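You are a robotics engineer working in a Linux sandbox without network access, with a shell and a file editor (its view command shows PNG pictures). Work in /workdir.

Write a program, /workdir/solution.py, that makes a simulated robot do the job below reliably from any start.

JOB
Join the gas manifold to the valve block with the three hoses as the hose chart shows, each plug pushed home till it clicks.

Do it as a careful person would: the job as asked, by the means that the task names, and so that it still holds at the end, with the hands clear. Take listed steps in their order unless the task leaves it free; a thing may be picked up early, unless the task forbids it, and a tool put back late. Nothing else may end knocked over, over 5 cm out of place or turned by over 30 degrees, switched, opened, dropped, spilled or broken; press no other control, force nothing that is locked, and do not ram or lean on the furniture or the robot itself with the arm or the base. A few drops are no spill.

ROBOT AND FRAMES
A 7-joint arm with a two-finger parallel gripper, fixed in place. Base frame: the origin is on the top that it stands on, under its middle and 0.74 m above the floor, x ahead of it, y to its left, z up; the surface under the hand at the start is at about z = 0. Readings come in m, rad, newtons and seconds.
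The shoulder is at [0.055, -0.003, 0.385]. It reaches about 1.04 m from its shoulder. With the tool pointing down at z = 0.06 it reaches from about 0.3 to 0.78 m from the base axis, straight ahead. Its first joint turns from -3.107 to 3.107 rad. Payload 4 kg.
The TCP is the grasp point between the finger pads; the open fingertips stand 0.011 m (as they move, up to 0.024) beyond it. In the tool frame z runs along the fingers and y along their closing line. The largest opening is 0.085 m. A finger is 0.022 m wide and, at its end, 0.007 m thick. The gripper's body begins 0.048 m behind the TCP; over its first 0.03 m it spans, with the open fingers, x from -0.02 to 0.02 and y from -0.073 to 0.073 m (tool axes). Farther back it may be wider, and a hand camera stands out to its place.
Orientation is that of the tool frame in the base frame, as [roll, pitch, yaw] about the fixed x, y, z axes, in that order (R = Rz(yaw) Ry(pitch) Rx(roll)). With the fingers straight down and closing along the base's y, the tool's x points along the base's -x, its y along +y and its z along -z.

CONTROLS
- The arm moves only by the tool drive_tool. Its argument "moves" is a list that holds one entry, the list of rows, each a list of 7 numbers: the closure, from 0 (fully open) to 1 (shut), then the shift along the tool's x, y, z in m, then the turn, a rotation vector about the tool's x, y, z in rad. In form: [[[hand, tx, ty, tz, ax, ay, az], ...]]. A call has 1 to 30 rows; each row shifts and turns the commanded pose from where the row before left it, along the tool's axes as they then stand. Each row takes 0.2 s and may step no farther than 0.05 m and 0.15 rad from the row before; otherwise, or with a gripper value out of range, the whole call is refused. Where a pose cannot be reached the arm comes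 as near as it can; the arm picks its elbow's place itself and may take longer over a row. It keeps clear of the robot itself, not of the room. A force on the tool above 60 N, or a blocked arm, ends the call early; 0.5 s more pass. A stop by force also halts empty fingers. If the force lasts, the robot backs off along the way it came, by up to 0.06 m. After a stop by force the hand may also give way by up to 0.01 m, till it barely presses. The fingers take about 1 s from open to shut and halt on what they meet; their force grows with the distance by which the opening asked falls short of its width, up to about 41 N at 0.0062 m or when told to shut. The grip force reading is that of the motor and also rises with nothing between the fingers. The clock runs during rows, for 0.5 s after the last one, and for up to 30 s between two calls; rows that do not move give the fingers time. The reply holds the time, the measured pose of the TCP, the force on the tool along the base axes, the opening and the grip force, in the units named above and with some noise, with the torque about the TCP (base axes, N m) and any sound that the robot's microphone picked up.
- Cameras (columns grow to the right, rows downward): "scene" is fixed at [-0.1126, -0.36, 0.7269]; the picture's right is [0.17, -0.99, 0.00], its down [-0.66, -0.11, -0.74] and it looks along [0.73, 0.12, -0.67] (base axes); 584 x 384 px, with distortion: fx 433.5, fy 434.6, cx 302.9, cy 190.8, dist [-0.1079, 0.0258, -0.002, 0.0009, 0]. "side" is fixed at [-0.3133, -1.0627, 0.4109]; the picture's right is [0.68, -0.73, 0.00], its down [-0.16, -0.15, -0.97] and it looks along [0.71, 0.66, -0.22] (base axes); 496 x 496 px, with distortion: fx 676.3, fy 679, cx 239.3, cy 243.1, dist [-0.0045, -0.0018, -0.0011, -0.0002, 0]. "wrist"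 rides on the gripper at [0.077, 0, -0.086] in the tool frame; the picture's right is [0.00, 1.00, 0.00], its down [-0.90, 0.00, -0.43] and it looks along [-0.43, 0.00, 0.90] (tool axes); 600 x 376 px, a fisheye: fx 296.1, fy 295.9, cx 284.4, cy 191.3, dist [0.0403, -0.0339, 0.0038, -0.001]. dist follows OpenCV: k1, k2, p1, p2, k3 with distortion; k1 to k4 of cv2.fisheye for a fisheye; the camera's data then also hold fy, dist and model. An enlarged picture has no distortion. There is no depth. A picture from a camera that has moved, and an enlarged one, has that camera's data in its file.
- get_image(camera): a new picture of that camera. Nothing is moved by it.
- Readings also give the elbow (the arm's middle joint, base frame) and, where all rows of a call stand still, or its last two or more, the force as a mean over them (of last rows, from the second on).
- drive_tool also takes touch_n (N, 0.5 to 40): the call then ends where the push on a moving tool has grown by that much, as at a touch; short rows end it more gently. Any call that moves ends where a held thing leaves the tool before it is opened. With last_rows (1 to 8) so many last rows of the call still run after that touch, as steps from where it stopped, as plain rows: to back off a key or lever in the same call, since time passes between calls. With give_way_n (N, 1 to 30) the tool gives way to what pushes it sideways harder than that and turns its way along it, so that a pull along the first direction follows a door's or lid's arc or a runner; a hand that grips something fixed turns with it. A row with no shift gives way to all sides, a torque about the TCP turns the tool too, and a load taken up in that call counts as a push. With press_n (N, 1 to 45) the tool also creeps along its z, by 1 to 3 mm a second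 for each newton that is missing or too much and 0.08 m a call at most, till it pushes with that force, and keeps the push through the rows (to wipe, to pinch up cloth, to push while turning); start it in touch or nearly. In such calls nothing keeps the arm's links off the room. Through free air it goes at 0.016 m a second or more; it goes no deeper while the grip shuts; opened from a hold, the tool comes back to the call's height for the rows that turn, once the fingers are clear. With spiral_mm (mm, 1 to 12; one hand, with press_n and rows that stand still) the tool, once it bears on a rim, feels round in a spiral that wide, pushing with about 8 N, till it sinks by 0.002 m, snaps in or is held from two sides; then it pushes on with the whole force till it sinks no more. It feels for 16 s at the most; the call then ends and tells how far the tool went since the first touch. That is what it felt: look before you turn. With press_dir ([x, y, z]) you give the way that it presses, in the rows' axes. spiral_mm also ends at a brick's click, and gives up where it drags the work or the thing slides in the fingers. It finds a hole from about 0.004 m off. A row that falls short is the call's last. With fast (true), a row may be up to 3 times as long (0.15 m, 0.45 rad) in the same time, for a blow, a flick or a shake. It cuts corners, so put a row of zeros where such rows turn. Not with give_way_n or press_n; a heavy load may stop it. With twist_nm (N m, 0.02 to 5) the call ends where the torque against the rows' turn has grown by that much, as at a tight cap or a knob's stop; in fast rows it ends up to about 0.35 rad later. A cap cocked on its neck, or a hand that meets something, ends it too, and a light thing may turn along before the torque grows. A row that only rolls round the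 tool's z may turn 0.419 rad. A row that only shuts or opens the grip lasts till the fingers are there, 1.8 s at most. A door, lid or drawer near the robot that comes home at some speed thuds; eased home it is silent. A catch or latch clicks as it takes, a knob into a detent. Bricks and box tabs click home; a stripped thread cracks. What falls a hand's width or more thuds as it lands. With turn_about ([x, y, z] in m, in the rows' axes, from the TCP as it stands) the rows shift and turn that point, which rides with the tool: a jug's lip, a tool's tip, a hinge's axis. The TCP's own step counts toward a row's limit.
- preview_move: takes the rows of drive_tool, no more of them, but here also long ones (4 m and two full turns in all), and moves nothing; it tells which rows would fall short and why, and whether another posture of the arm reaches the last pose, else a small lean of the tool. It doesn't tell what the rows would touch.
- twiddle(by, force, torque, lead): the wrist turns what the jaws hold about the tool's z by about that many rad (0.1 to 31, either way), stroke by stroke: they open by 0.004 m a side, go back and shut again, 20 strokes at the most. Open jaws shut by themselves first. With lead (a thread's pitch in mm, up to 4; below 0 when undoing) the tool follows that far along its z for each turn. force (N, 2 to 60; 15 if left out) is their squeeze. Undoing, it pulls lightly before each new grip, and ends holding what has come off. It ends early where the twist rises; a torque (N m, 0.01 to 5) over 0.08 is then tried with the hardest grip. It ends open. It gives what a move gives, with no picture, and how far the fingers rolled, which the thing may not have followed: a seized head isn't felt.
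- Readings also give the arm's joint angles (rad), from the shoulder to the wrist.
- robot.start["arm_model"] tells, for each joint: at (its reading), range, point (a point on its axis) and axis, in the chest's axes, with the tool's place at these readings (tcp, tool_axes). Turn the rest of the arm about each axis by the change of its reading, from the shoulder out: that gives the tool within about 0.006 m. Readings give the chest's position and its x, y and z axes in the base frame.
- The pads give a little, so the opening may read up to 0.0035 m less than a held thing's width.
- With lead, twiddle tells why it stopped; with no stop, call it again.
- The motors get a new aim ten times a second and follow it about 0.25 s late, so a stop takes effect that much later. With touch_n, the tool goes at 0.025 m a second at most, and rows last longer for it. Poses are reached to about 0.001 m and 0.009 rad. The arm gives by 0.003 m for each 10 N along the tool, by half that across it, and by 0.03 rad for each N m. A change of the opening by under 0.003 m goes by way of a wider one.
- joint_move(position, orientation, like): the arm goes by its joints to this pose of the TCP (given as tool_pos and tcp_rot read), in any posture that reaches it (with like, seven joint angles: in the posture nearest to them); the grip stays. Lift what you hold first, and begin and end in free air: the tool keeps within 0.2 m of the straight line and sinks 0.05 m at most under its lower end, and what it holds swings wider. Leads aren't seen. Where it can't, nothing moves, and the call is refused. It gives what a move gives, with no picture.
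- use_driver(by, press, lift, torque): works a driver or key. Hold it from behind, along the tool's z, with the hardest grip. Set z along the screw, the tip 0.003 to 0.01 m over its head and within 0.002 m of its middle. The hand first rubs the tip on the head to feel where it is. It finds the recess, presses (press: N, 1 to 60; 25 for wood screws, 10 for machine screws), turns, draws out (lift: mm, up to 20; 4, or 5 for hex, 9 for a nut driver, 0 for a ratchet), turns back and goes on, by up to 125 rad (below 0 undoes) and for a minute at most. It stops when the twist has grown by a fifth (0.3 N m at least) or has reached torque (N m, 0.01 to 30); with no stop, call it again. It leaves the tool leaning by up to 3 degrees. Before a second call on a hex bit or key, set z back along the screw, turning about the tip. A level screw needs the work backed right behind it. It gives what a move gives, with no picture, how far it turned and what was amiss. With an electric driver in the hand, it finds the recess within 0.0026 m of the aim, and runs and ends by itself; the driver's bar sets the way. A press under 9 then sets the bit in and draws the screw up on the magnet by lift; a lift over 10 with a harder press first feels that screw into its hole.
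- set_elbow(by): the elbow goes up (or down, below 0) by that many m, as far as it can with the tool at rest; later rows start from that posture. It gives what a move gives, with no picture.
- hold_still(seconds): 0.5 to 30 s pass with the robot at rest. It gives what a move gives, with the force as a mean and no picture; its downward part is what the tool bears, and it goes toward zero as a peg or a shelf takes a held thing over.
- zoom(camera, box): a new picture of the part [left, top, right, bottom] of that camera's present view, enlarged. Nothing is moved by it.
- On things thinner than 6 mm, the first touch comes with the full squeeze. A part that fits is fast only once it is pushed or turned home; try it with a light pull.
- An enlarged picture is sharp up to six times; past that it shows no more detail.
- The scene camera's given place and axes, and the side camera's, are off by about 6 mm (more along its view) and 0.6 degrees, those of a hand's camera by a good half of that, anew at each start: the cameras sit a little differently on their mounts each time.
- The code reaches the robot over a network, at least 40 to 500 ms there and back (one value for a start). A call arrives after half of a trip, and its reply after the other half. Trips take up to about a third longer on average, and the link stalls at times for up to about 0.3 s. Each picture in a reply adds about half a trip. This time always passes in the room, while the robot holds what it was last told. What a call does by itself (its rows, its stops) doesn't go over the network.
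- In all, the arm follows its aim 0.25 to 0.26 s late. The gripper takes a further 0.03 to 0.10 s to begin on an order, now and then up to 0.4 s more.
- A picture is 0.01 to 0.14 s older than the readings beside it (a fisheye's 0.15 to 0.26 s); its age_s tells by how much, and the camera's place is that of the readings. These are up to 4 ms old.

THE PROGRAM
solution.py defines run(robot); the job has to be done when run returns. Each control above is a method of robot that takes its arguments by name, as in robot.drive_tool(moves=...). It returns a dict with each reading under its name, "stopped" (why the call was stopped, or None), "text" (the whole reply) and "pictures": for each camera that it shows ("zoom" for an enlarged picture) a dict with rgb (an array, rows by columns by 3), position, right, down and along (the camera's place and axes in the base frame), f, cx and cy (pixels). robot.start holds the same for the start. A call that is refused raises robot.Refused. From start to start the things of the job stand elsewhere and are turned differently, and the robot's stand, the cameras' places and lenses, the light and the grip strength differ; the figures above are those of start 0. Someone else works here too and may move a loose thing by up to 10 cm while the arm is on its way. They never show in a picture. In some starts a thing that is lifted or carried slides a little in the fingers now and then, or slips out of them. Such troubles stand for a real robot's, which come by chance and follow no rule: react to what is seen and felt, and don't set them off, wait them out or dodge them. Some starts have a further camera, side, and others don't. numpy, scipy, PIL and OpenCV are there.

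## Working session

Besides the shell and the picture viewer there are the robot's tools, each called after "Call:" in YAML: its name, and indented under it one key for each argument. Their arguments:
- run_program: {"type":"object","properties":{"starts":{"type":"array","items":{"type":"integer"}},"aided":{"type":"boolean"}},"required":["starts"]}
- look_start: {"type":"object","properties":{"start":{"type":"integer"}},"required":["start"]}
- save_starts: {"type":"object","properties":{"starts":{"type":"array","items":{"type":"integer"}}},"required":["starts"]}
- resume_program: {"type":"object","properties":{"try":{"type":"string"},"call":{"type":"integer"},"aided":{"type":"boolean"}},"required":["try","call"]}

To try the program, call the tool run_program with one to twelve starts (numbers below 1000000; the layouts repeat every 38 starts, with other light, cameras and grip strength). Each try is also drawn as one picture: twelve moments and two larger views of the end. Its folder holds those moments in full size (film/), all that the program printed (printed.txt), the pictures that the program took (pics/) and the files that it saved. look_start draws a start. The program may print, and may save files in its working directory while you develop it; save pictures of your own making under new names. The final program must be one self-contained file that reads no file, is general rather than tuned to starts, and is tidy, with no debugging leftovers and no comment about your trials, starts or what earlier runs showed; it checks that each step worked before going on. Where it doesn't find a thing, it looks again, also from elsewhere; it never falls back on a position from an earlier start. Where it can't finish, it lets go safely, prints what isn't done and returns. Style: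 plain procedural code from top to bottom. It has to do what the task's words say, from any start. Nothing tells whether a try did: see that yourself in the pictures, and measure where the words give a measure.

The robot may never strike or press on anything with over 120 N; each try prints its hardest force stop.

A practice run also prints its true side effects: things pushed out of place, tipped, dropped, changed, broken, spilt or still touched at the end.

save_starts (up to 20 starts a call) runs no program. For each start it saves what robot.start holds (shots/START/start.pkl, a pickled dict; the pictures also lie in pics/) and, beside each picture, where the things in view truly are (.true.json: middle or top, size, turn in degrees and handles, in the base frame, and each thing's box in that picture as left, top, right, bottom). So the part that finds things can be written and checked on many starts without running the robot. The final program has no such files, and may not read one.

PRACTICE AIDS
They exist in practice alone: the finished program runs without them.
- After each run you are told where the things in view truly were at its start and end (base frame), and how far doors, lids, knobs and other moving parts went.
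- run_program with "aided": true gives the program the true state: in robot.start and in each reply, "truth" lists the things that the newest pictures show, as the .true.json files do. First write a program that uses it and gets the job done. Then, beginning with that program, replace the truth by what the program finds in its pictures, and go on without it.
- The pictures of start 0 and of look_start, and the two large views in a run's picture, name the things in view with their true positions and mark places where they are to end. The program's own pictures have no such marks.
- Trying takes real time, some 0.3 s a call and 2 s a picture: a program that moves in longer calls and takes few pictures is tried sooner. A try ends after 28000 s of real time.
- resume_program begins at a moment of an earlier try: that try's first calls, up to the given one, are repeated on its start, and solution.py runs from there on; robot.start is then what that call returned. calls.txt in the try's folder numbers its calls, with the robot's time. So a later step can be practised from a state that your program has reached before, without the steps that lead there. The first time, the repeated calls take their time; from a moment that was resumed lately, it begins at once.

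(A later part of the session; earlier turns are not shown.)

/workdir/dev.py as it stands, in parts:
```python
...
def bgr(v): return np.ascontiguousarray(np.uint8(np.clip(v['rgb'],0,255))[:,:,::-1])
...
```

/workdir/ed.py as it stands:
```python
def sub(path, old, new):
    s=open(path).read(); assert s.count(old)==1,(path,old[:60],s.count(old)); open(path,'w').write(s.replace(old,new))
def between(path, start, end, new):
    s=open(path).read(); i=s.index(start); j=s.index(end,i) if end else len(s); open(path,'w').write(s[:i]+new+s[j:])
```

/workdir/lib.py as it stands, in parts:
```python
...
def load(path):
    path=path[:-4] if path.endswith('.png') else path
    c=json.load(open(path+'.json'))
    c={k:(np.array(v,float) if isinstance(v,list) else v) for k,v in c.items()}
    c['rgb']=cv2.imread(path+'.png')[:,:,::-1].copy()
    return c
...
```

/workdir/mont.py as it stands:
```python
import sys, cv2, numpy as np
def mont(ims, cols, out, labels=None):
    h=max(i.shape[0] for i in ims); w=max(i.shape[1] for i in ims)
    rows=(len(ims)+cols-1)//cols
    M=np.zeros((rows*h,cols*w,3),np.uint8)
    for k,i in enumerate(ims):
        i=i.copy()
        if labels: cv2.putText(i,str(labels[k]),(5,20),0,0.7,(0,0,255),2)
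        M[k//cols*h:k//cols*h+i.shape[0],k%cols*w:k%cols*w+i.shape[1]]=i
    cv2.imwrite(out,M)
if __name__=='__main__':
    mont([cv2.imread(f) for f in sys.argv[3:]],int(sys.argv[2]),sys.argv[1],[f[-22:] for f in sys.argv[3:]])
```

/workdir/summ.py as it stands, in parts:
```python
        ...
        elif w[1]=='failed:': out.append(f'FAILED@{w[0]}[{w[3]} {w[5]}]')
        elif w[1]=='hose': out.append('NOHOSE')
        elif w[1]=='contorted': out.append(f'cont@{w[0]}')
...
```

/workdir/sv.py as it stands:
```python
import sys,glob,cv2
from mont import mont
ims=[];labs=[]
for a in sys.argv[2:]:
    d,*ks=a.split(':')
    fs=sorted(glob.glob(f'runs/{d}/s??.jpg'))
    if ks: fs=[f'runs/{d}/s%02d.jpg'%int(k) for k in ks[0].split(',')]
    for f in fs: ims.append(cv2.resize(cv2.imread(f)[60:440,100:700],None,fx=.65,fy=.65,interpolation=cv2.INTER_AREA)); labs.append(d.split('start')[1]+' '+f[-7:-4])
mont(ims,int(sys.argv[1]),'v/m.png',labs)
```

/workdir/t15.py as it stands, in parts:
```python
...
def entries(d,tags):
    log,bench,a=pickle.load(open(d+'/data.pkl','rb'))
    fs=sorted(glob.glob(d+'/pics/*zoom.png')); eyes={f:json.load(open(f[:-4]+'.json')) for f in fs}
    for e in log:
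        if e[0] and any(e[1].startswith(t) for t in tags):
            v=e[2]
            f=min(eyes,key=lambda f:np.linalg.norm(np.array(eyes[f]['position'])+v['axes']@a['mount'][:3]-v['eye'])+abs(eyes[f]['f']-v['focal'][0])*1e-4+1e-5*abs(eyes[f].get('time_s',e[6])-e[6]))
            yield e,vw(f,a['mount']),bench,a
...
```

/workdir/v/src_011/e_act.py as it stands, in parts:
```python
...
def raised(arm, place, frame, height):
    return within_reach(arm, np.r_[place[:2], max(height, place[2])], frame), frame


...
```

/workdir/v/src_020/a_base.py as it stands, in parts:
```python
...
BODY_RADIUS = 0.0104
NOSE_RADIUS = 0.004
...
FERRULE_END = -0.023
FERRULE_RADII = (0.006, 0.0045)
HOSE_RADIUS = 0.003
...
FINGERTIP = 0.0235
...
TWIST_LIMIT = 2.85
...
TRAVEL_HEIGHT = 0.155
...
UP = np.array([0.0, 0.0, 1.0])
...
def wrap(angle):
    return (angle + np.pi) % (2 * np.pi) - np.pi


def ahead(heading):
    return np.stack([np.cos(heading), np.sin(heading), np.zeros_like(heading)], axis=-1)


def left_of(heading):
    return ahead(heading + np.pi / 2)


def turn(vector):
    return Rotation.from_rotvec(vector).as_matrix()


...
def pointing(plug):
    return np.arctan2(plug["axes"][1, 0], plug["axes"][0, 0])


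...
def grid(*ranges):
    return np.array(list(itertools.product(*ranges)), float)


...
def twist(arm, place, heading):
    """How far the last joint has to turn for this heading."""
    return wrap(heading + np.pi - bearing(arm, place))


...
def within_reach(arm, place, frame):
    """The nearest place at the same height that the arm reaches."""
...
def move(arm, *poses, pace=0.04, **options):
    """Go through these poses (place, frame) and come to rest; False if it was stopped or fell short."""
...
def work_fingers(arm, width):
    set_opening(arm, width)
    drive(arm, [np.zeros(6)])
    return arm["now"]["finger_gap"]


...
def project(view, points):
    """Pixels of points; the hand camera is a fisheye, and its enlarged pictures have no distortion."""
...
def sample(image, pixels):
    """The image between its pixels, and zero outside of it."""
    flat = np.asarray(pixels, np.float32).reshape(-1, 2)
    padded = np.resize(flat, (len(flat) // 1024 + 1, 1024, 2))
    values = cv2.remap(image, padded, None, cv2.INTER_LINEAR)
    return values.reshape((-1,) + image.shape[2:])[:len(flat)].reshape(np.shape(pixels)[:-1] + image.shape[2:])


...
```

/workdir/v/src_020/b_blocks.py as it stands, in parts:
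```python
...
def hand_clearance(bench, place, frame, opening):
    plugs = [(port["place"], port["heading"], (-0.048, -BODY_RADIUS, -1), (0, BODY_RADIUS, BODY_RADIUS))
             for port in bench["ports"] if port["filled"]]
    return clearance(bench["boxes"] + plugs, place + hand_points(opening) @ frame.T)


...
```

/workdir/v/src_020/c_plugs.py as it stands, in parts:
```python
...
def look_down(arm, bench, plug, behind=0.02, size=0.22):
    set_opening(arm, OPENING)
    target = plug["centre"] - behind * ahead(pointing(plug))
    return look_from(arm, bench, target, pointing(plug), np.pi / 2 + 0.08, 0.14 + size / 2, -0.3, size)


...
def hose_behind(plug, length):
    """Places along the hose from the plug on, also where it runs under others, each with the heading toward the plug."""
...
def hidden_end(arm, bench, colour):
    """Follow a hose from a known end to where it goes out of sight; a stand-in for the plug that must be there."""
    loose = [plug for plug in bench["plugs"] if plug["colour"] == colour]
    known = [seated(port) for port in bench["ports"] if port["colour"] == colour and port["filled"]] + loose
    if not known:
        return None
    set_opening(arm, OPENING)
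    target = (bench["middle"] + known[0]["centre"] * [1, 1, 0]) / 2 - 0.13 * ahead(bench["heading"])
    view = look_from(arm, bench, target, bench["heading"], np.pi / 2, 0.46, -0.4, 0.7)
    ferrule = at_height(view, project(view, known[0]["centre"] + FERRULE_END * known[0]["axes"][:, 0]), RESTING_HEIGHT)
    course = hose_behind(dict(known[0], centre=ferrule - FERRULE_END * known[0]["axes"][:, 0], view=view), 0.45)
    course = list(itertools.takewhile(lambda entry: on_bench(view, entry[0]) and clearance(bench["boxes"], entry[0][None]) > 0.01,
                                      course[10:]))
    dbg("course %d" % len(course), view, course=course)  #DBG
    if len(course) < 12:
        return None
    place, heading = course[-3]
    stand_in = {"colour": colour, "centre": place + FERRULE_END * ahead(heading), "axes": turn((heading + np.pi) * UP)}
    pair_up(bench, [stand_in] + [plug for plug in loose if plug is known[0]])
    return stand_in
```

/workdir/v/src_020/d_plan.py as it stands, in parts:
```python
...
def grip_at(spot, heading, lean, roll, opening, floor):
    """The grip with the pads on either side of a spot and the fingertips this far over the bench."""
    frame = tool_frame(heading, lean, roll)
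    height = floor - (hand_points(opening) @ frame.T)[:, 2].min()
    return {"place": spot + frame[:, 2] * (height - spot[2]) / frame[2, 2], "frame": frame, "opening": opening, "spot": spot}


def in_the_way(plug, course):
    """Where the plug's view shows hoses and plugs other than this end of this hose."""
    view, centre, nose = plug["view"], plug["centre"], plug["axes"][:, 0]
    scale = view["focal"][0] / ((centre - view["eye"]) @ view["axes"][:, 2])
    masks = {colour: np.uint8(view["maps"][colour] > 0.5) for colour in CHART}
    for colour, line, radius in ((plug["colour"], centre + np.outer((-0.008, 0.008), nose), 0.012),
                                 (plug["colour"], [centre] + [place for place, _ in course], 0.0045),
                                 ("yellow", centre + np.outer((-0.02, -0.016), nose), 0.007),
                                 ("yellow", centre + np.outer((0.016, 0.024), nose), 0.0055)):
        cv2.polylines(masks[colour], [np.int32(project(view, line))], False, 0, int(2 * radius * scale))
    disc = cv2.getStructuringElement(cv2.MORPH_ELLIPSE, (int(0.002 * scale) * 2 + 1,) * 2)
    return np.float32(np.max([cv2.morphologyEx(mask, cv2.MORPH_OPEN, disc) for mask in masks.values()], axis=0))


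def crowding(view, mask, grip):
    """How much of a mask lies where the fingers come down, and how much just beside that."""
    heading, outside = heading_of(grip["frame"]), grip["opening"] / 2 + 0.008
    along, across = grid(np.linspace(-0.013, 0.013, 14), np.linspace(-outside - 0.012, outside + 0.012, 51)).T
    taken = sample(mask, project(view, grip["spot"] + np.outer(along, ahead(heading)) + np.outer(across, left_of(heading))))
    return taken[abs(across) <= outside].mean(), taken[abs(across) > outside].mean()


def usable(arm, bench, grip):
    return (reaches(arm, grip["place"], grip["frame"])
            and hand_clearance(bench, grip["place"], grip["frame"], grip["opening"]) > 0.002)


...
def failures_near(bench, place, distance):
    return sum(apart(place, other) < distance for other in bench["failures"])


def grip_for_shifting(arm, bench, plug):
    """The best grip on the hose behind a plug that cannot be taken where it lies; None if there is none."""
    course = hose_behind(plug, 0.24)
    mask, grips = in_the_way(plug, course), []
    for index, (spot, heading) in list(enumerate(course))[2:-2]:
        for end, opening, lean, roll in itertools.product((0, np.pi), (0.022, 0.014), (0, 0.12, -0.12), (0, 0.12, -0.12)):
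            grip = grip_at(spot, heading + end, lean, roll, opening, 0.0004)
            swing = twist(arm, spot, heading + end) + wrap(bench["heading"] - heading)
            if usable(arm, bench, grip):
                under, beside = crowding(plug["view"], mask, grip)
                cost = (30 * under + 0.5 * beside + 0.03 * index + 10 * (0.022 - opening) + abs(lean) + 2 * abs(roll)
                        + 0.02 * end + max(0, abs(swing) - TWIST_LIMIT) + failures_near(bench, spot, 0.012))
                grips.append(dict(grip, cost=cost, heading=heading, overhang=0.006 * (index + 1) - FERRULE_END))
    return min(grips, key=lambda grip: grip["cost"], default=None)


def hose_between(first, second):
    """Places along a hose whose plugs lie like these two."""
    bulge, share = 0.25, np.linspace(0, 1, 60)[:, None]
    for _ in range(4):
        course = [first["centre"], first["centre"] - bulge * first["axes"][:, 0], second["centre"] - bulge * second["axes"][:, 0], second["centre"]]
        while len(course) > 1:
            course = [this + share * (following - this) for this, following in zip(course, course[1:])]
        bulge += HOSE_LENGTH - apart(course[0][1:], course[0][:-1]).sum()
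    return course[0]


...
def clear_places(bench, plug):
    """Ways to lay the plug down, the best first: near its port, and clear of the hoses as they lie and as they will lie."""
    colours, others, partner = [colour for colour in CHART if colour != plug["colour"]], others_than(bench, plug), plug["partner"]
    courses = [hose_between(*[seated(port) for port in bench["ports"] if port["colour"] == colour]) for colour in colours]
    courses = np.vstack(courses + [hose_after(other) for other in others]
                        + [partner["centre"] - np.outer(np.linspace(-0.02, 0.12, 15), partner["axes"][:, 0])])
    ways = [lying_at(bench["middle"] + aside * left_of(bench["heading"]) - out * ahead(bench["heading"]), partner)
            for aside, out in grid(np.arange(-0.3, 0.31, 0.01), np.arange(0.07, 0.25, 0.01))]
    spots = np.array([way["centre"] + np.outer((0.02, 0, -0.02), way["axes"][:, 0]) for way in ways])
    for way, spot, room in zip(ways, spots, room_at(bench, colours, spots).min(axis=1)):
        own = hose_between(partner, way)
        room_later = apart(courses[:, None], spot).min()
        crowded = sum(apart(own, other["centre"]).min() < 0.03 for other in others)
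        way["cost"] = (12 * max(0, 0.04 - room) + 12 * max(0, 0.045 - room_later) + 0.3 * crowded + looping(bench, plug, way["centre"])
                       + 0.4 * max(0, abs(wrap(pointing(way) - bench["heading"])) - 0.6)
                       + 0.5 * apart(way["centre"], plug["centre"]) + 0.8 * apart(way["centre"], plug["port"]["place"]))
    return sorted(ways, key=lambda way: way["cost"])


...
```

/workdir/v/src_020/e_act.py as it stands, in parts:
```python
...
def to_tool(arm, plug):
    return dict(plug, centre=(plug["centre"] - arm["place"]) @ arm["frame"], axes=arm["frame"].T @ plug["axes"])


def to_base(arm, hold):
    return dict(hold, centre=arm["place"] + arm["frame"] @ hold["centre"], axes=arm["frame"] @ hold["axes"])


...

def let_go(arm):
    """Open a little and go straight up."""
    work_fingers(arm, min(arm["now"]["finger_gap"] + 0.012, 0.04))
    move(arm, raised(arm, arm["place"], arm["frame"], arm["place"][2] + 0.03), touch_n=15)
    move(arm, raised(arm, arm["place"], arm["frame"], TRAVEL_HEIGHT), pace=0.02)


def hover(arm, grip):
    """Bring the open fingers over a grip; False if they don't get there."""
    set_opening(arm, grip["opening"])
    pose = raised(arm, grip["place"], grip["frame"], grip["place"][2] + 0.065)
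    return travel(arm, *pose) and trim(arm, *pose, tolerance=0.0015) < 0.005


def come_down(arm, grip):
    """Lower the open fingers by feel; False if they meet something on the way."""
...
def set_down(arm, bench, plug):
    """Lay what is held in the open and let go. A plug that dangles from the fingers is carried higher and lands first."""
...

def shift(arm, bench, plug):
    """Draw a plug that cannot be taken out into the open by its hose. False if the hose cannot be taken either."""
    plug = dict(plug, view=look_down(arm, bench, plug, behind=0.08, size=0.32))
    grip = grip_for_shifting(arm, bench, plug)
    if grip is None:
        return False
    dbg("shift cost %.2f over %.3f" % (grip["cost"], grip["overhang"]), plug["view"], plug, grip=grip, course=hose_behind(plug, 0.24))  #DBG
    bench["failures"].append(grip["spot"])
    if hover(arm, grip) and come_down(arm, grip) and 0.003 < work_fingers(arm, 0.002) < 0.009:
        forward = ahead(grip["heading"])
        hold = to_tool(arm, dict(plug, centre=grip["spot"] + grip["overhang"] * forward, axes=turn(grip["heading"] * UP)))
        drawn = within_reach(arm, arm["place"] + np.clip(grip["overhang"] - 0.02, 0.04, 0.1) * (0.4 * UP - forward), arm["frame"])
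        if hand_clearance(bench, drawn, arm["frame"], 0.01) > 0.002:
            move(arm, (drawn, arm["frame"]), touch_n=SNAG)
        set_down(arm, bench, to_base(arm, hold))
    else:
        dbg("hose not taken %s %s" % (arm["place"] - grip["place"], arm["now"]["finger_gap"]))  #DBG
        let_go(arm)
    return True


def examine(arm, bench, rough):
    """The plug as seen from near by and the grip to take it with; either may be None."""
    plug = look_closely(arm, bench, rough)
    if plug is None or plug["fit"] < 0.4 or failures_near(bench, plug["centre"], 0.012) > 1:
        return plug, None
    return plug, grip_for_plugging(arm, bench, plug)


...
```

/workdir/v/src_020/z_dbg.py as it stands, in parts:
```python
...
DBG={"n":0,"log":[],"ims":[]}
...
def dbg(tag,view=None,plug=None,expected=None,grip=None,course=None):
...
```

View /workdir/v/m.png

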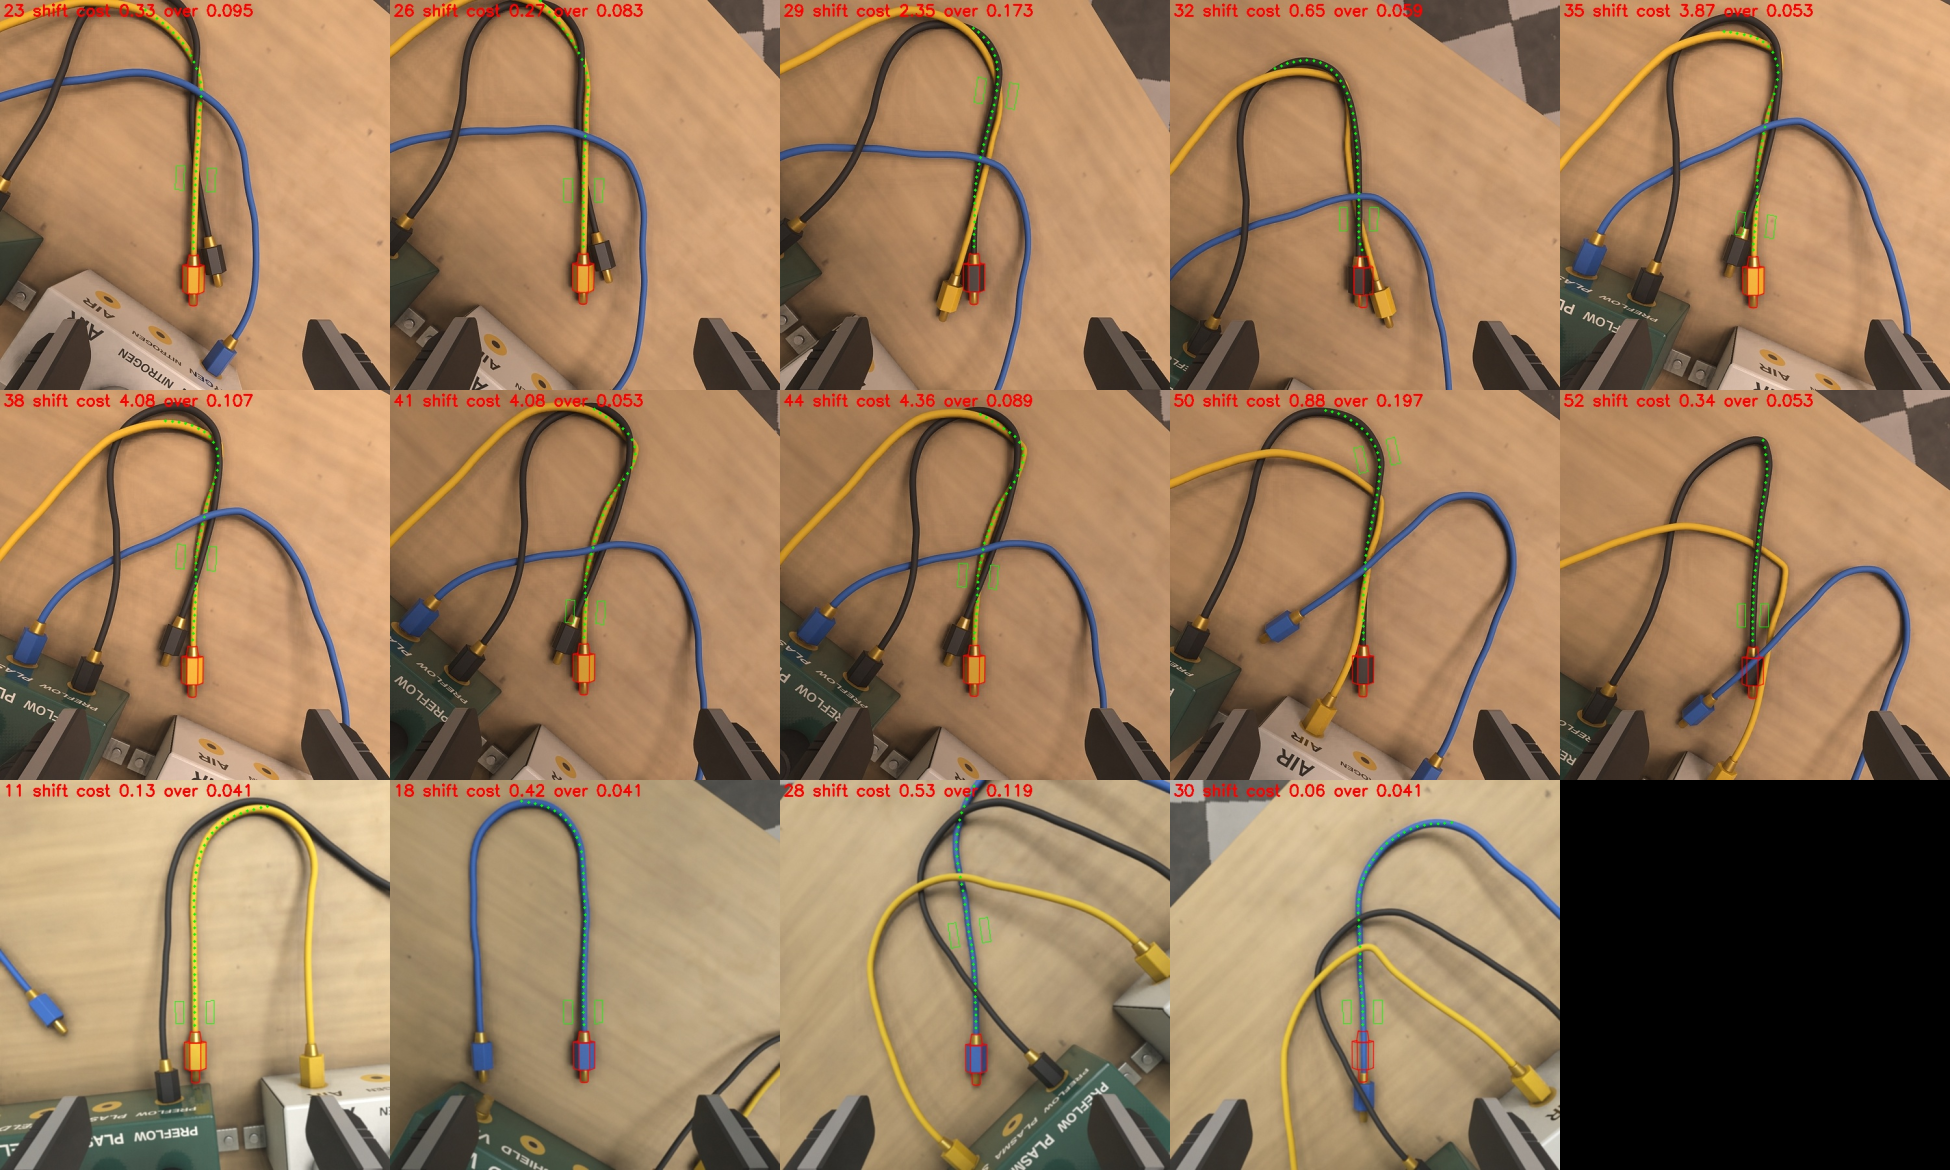

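```bash
cd /workdir && grep -n "^4[6-9][0-9]\." runs/020_start27/replies.txt | cut -c1-200; python3 sv.py 5 020_start27:5,6,7,8,9,10 020_start17:4,5,6,7,8,9 020_start30:4,5,6; grep -n "^4[6-9][0-9]\.\| 4[6-9][0-9]\." runs/020_start27/calls.txt | head -30 | cut -c1-150
```

```text
217:460.4 p[0.628, -0.23, 0.092] f[-0.0, -0.0, 0.0] g0.0217 j[-0.4, 1.05, -0.04, 1.18, 0.04, 0.92, -1.87] |  | None
218:461.5 p[0.625, -0.226, 0.089] f[0.0, -1.0, -0.0] g0.0217 j[-0.4, 1.04, -0.03, 1.22, 0.04, 0.88, -1.87] |  | None
219:464.1 p[0.625, -0.226, 0.046] f[0.0, -0.0, -0.0] g0.0217 j[-0.4, 1.12, -0.03, 1.2, 0.03, 0.82, -1.86] |  | None
220:465.8 p[0.625, -0.226, 0.024] f[-0.0, 1.0, 0.0] g0.0217 j[-0.39, 1.16, -0.02, 1.19, 0.03, 0.8, -1.86] |  | None
221:466.9 p[0.626, -0.226, 0.024] f[0.0, -0.0, 2.0] g0.0217 j[-0.39, 1.16, -0.02, 1.19, 0.03, 0.79, -1.87] |  | None
222:468.0 p[0.625, -0.226, 0.024] f[-1.0, 0.0, 2.0] g0.0054 j[-0.39, 1.16, -0.02, 1.19, 0.03, 0.79, -1.86] |  | None
223:471.8 p[0.587, -0.273, 0.048] f[0.0, 4.0, 0.0] g0.0054 j[-0.51, 1.09, -0.05, 1.27, 0.06, 0.79, -1.78] |  | stopped in row 3: the force on the tool changed by as much as was asked; the commanded po
224:475.8 p[0.587, -0.267, 0.11] f[-0.0, 4.0, -2.0] g0.0054 j[-0.5, 0.99, -0.04, 1.27, 0.04, 0.9, -1.78] |  | stopped in row 2: the force on the tool changed by as much as was asked; the commanded pos
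225:479.9 p[0.588, -0.268, 0.033] f[-0.0, 2.0, 0.0] g0.0054 j[-0.49, 1.12, -0.02, 1.26, 0.03, 0.77, -1.76] |  | None
226:481.1 p[0.588, -0.268, 0.033] f[0.0, 0.0, -1.0] g0.0167 j[-0.49, 1.12, -0.02, 1.26, 0.03, 0.77, -1.76] |  | None
227:483.2 p[0.587, -0.267, 0.06] f[0.0, 1.0, -1.0] g0.0175 j[-0.48, 1.06, -0.02, 1.28, 0.02, 0.81, -1.76] |  | None
228:485.1 p[0.587, -0.257, 0.148] f[-0.0, 13.0, -2.0] g0.0189 j[-0.49, 0.92, -0.05, 1.26, 0.02, 0.98, -1.77] |  | None
229:487.7 p[0.562, -0.187, 0.204] f[9.0, 5.0, -11.0] g0.0714 j[-0.35, 0.65, -0.07, 1.66, 0.22, 0.69, -1.68] |  | stopped in row 8: the force on the tool passed its limit at 60 N (the readings are from
230:489.6 p[0.568, -0.183, 0.198] f[7.0, 2.0, -6.0] g0.0830 j[-0.35, 0.66, -0.07, 1.67, 0.22, 0.65, -1.69] |  | None
231:492.2 p[0.73, -0.199, 0.273] f[-1.0, 0.0, 0.0] g0.0852 j[-0.15, 1.12, 0.03, 0.46, 0.3, 1.57, -1.41] |  | None
232:493.1 p[0.73, -0.199, 0.273] f[-1.0, 0.0, -1.0] g0.0852 j[-0.15, 1.12, 0.03, 0.46, 0.3, 1.57, -1.41] |  | None
233:495.4 p[0.607, -0.111, 0.274] f[0.0, 1.0, 0.0] g0.0852 j[-0.02, 0.68, 0.04, 1.36, 0.31, 1.11, -1.66] |  | None
234:496.3 p[0.608, -0.111, 0.274] f[0.0, 0.0, -0.0] g0.0852 j[-0.02, 0.68, 0.03, 1.35, 0.31, 1.11, -1.66] |  | None
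235:499.1 p[0.304, -0.072, 0.276] f[-0.0, 0.0, 0.0] g0.0852 j[0.14, 0.08, 0.06, 2.33, 0.42, 0.8, -1.94] |  | None
270:270 460.4 s drive_tool
271:271 461.5 s drive_tool
272:272 464.1 s drive_tool
273:273 465.8 s drive_tool
274:274 466.9 s drive_tool
275:275 468.0 s drive_tool
276:276 471.8 s drive_tool
277:277 475.8 s drive_tool
278:278 479.9 s drive_tool
279:279 481.1 s drive_tool
280:280 483.2 s drive_tool
281:281 485.1 s drive_tool
282:282 487.7 s drive_tool
283:283 489.6 s drive_tool
284:284 489.7 s zoom
285:285 492.2 s drive_tool
286:286 493.1 s drive_tool
287:287 493.3 s zoom
288:288 495.4 s drive_tool
289:289 496.3 s drive_tool
290:290 496.4 s zoom
291:291 499.1 s drive_tool
```

View /workdir/v/m.png

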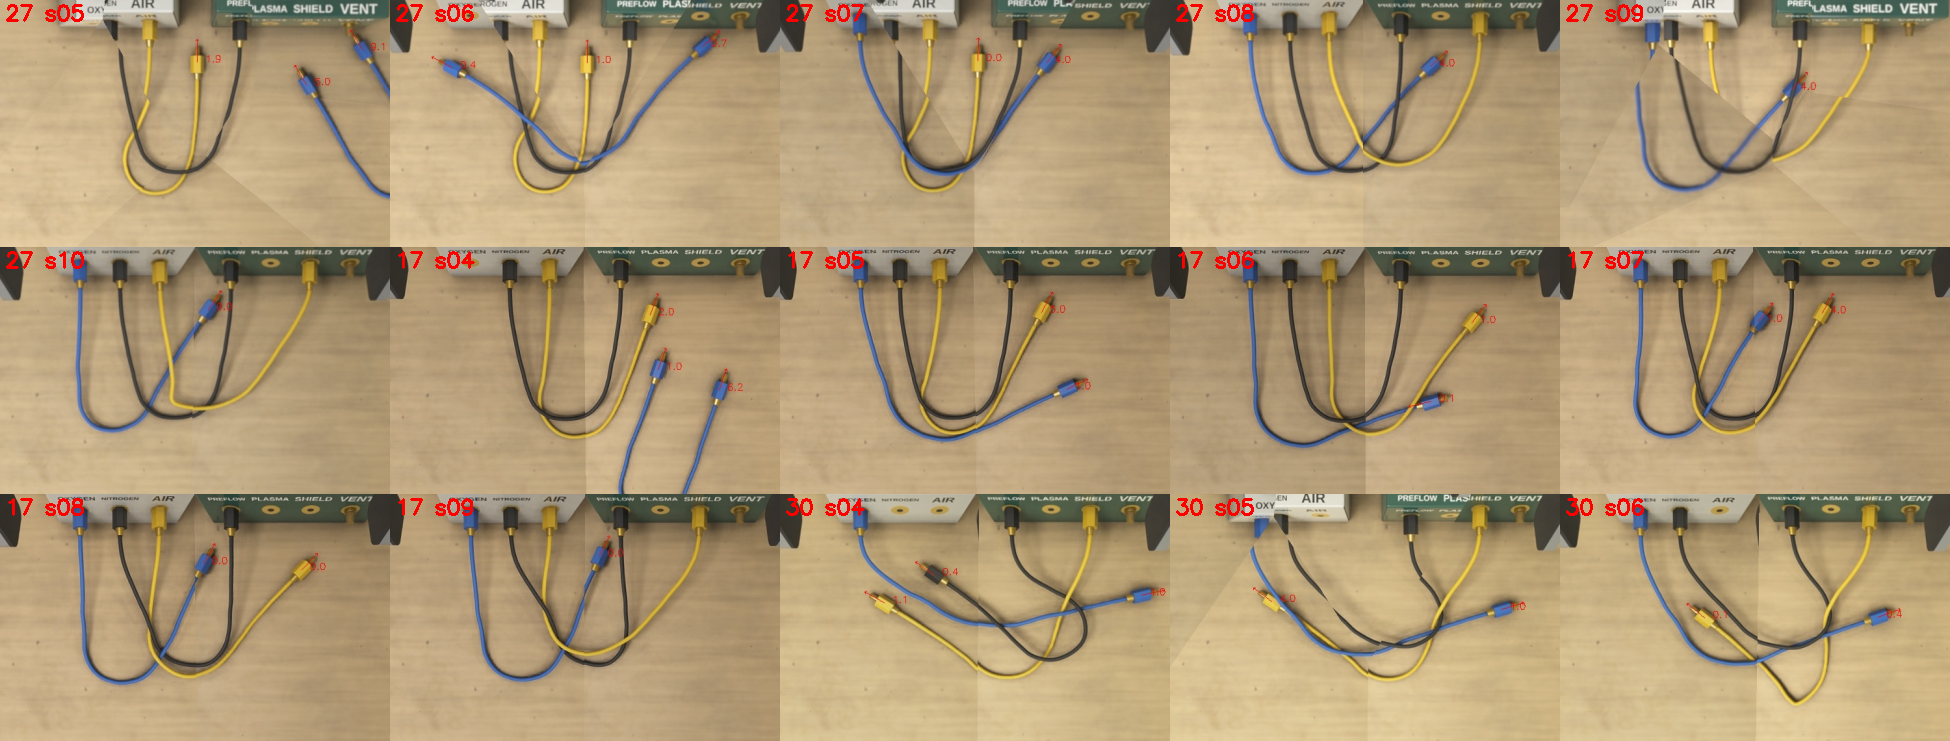

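```bash
cd /workdir && python3 - <<'E'
from ed import *
between('src/d_plan.py','def grip_for_shifting(','def hose_between(','''def holding_points(plug, course):
    """Where a plug and its hose can be held for a move: (spot, heading, thickness, how far behind the plug's centre)."""
    heading = pointing(plug)
    parts = [(0.028, NOSE_RADIUS), (-0.027, FERRULE_RADII[0])] + [(along, BODY_RADIUS) for along in np.linspace(-0.016, 0.016, 5)]
    on_plug = [(plug["centre"] + along * ahead(heading), heading, 2 * radius, -along) for along, radius in parts]
    on_hose = [(*entry, 2 * HOSE_RADIUS, 0.006 * (index + 1) - FERRULE_END) for index, entry in enumerate(course)]
    return on_plug * (plug["fit"] > 0.4) + on_hose[2:-2]


def free_behind(view, mask, spot, heading):
    """How far the shut fingers can go back from a spot without meeting what a mask shows."""
    back, across = grid(np.arange(0, 0.13, 0.002), np.linspace(-0.016, 0.016, 9)).T
    taken = sample(mask, project(view, spot - np.outer(back, ahead(heading)) + np.outer(across, left_of(heading))))
    return max(0, back[taken > 0.5].min(initial=0.13) - 0.03)


def grip_for_shifting(arm, bench, plug):
    """The best grip, anywhere on a plug or on the hose behind it, for moving the plug; None if there is none."""
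    course = hose_behind(plug, 0.24)
    mask, grips = in_the_way(plug, course), []
    for spot, heading, thickness, overhang in holding_points(plug, course):
        leans = (0, 0.12, -0.12) if overhang > 0.03 else (0, 0.2, -0.2, 0.4, -0.4)
        for end, play, lean, roll in itertools.product((0, np.pi), (0.016, 0.007), leans, (0, 0.12, -0.12)):
            grip = grip_at(spot, heading + end, lean, roll, thickness + play, 0.0004 if overhang > 0.03 else 0.0013)
            swing = twist(arm, spot, heading + end) + wrap(bench["heading"] - heading)
            if usable(arm, bench, grip):
                under, beside = crowding(plug["view"], mask, grip)
                cost = (30 * under + 0.5 * beside + 7 * abs(overhang) + 15 * (0.016 - play) + 0.5 * abs(lean) + 2 * abs(roll)
                        + 0.02 * end + max(0, abs(swing) - TWIST_LIMIT) + failures_near(bench, spot, 0.012))
                grips.append(dict(grip, cost=cost, heading=heading, thickness=thickness, overhang=overhang))
    best = min(grips, key=lambda grip: grip["cost"], default=None)
    return best and dict(best, draw=min(best["overhang"], free_behind(plug["view"], mask, best["spot"], best["heading"])))


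''')
sub('src/d_plan.py','np.arange(0.07, 0.25, 0.01))]','np.arange(0.09, 0.25, 0.01))]')
sub('src/d_plan.py','12 * max(0, 0.045 - room_later)','8 * max(0, 0.055 - room_later)')
sub('src/d_plan.py','(int(0.002 * scale) * 2 + 1,) * 2)','(int(0.0012 * scale) * 2 + 1,) * 2)')
sub('src/c_plugs.py','''"axes": turn((heading + np.pi) * UP)}''','''"axes": turn((heading + np.pi) * UP), "fit": 0}''')
between('src/e_act.py','def shift(','def examine(','''def shift(arm, bench, plug):
    """Move a plug that has no grip fit for plugging into the open, by any part of it or by its hose. False if there is no way."""
    plug = dict(plug, view=look_down(arm, bench, plug, behind=0.08, size=0.32))
    grip = grip_for_shifting(arm, bench, plug)
    if grip is None:
        return False
    dbg("shift cost %.2f over %.3f" % (grip["cost"], grip["overhang"]), plug["view"], plug, grip=grip, course=hose_behind(plug, 0.24))  #DBG
    bench["failures"].append(grip["spot"])
    if hover(arm, grip) and come_down(arm, grip) and 0.003 < work_fingers(arm, 0.002) < grip["thickness"] + 0.003:
        forward = ahead(grip["heading"])
        hold = to_tool(arm, dict(plug, centre=grip["spot"] + grip["overhang"] * forward, axes=turn(grip["heading"] * UP)))
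        drawn = within_reach(arm, arm["place"] + grip["draw"] * (0.4 * UP - forward), arm["frame"])
        if grip["draw"] > 0 and hand_clearance(bench, drawn, arm["frame"], grip["thickness"]) > 0.002:
            move(arm, (drawn, arm["frame"]), touch_n=3)
        set_down(arm, bench, to_base(arm, hold))
    else:
        dbg("hose not taken %s %s" % (arm["place"] - grip["place"], arm["now"]["finger_gap"]))  #DBG
        let_go(arm)
    return True


''')
between('src/e_act.py','def let_go(','def hover(','''def let_go(arm):
    """Open a little and go straight up. If a hose has caught on the fingers, sink toward its pull till it drops off."""
    work_fingers(arm, min(arm["now"]["finger_gap"] + 0.012, 0.04))
    low = max(arm["place"][2], 0.04)
    for _ in range(5):
        if move(arm, raised(arm, arm["place"], arm["frame"], TRAVEL_HEIGHT + 0.03), touch_n=4):
            break
        pull = np.array(arm["now"]["force"]) * [1, 1, 0]
        dbg("hooked %s" % arm["now"]["force"])  #DBG
        move(arm, (np.r_[arm["place"][:2], low] + 0.05 * pull / max(np.linalg.norm(pull), 2), arm["frame"]), touch_n=8)


''')
sub('summ.py',"        elif w[1]=='hose'","        elif w[1]=='hooked': out.append('HOOKED@'+w[0])\n        elif w[1]=='hose'")
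E
cat > t18.py <<'E'
from t15 import *
import dev
ims=[];labs=[]
def foot(im,view,grip,col):
    for s in (1,-1):
        q=np.array([[x,s*y,FINGERTIP] for x,y in ((-.011,grip["opening"]/2),(.011,grip["opening"]/2),(.011,grip["opening"]/2+.008),(-.011,grip["opening"]/2+.008))])
        cv2.polylines(im,[np.int32(project(view,grip["place"]+q@grip["frame"].T))],True,col,2)
for d in sys.argv[1:]:
    d='runs/'+d
    log=pickle.load(open(d+'/data.pkl','rb'))[0]
    for e,v,bench,a in entries(d,['shift']):
        filled=[x for x in log if x[1]=='survey' and x[4]<=e[6]][-1][3]
        b=dict(bench,failures=[],ports=[dict(p,filled=f) for p,f in zip(bench['ports'],filled)])
        p=dict({'fit':0},**e[3],view=v); t=time.time(); g=grip_for_shifting(a,b,p); t=time.time()-t
        im=bgr(v); m=in_the_way(p,hose_behind(p,0.24)); im[m>0.5]=(im[m>0.5]*0.4+np.array([150,0,150])).astype(np.uint8)
        foot(im,v,g,(0,255,0))
        c=project(v,p['centre']-0.03*p['axes'][:,0]).astype(int); c=np.clip(c,200,400)
        ims.append(cv2.resize(im[c[1]-200:c[1]+200,c[0]-200:c[0]+200],(325,325))); labs.append('%s c%.2f o%.3f d%.2f'%(d.split('start')[1],g['cost'],g['overhang'],g['draw']))
print(t); mont(ims,6,'v/m.png',labs)
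E
python3 t18.py 020_start25 020_start27 020_start17 020_start30 020_start5 020_start19 020_start20 020_start28
```

```text
Traceback (most recent call last):
  File "/workdir/t18.py", line 14, in <module>
    p=dict({'fit':0},**e[3],view=v); t=time.time(); g=grip_for_shifting(a,b,p); t=time.time()-t
                                                      ~~~~~~~~~~~~~~~~~^^^^^^^
  File "solution_parts", line 817, in grip_for_shifting
  File "solution_parts", line 803, in holding_points
TypeError: can't multiply sequence by non-int of type 'numpy.bool'
```

View /workdir/v/m.png

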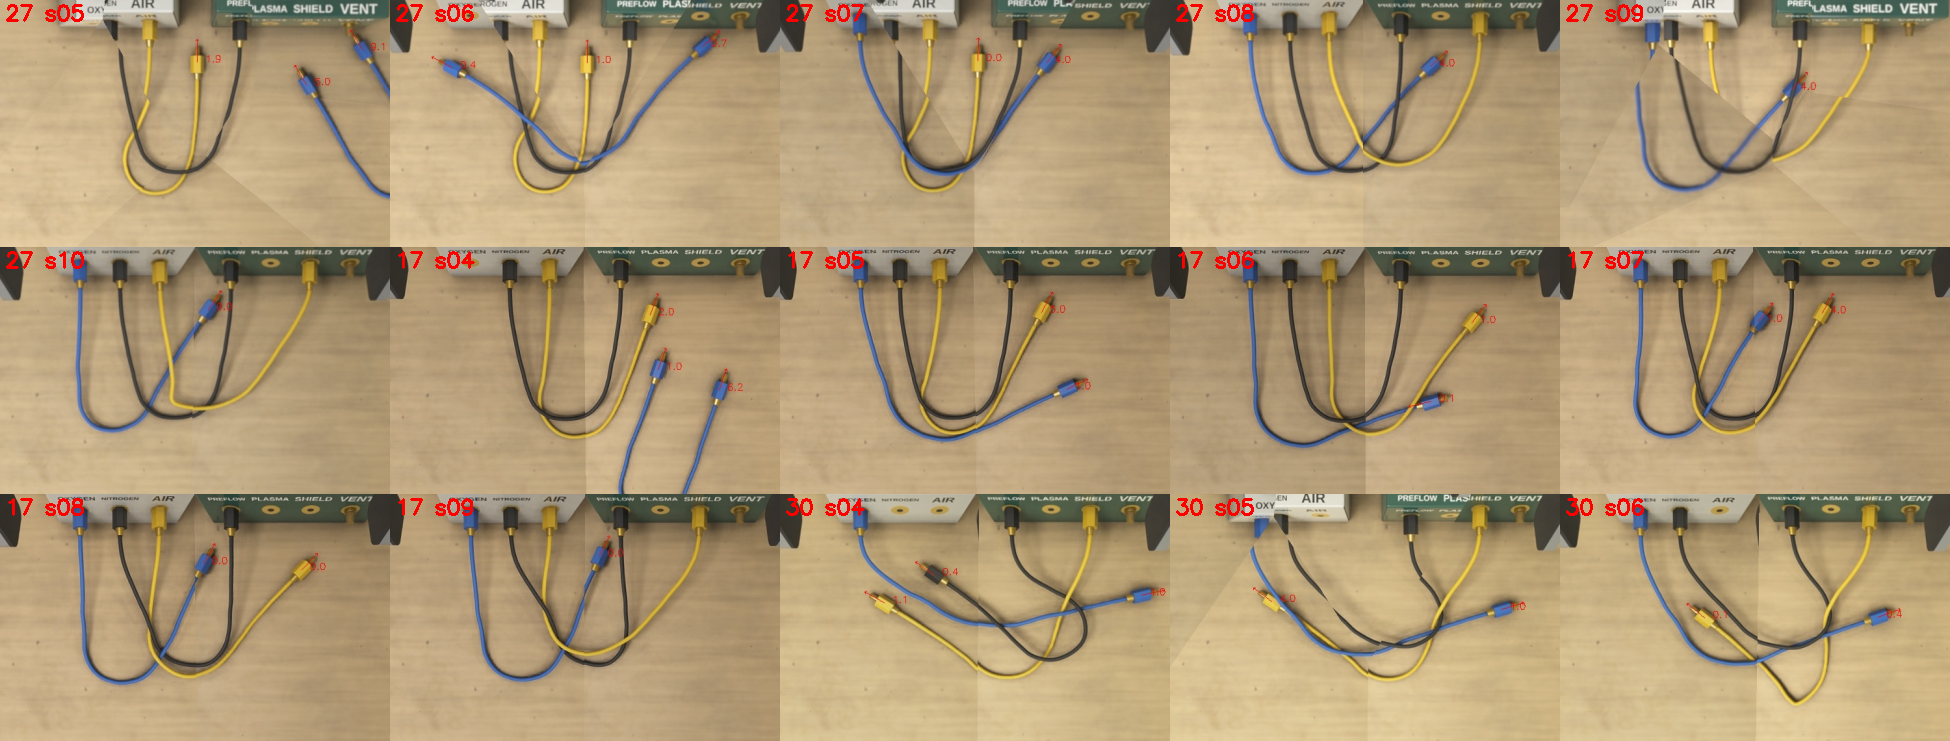

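```bash
cd /workdir && python3 - <<'E'
from ed import *
sub('src/d_plan.py','''return on_plug * (plug["fit"] > 0.4) + on_hose[2:-2]''','''return (on_plug if plug["fit"] > 0.4 else []) + on_hose[2:-2]''')
E
python3 t18.py 020_start25 020_start27 020_start17 020_start30 020_start5 020_start19 020_start20 020_start28
```

```text
0.8554139137268066
```

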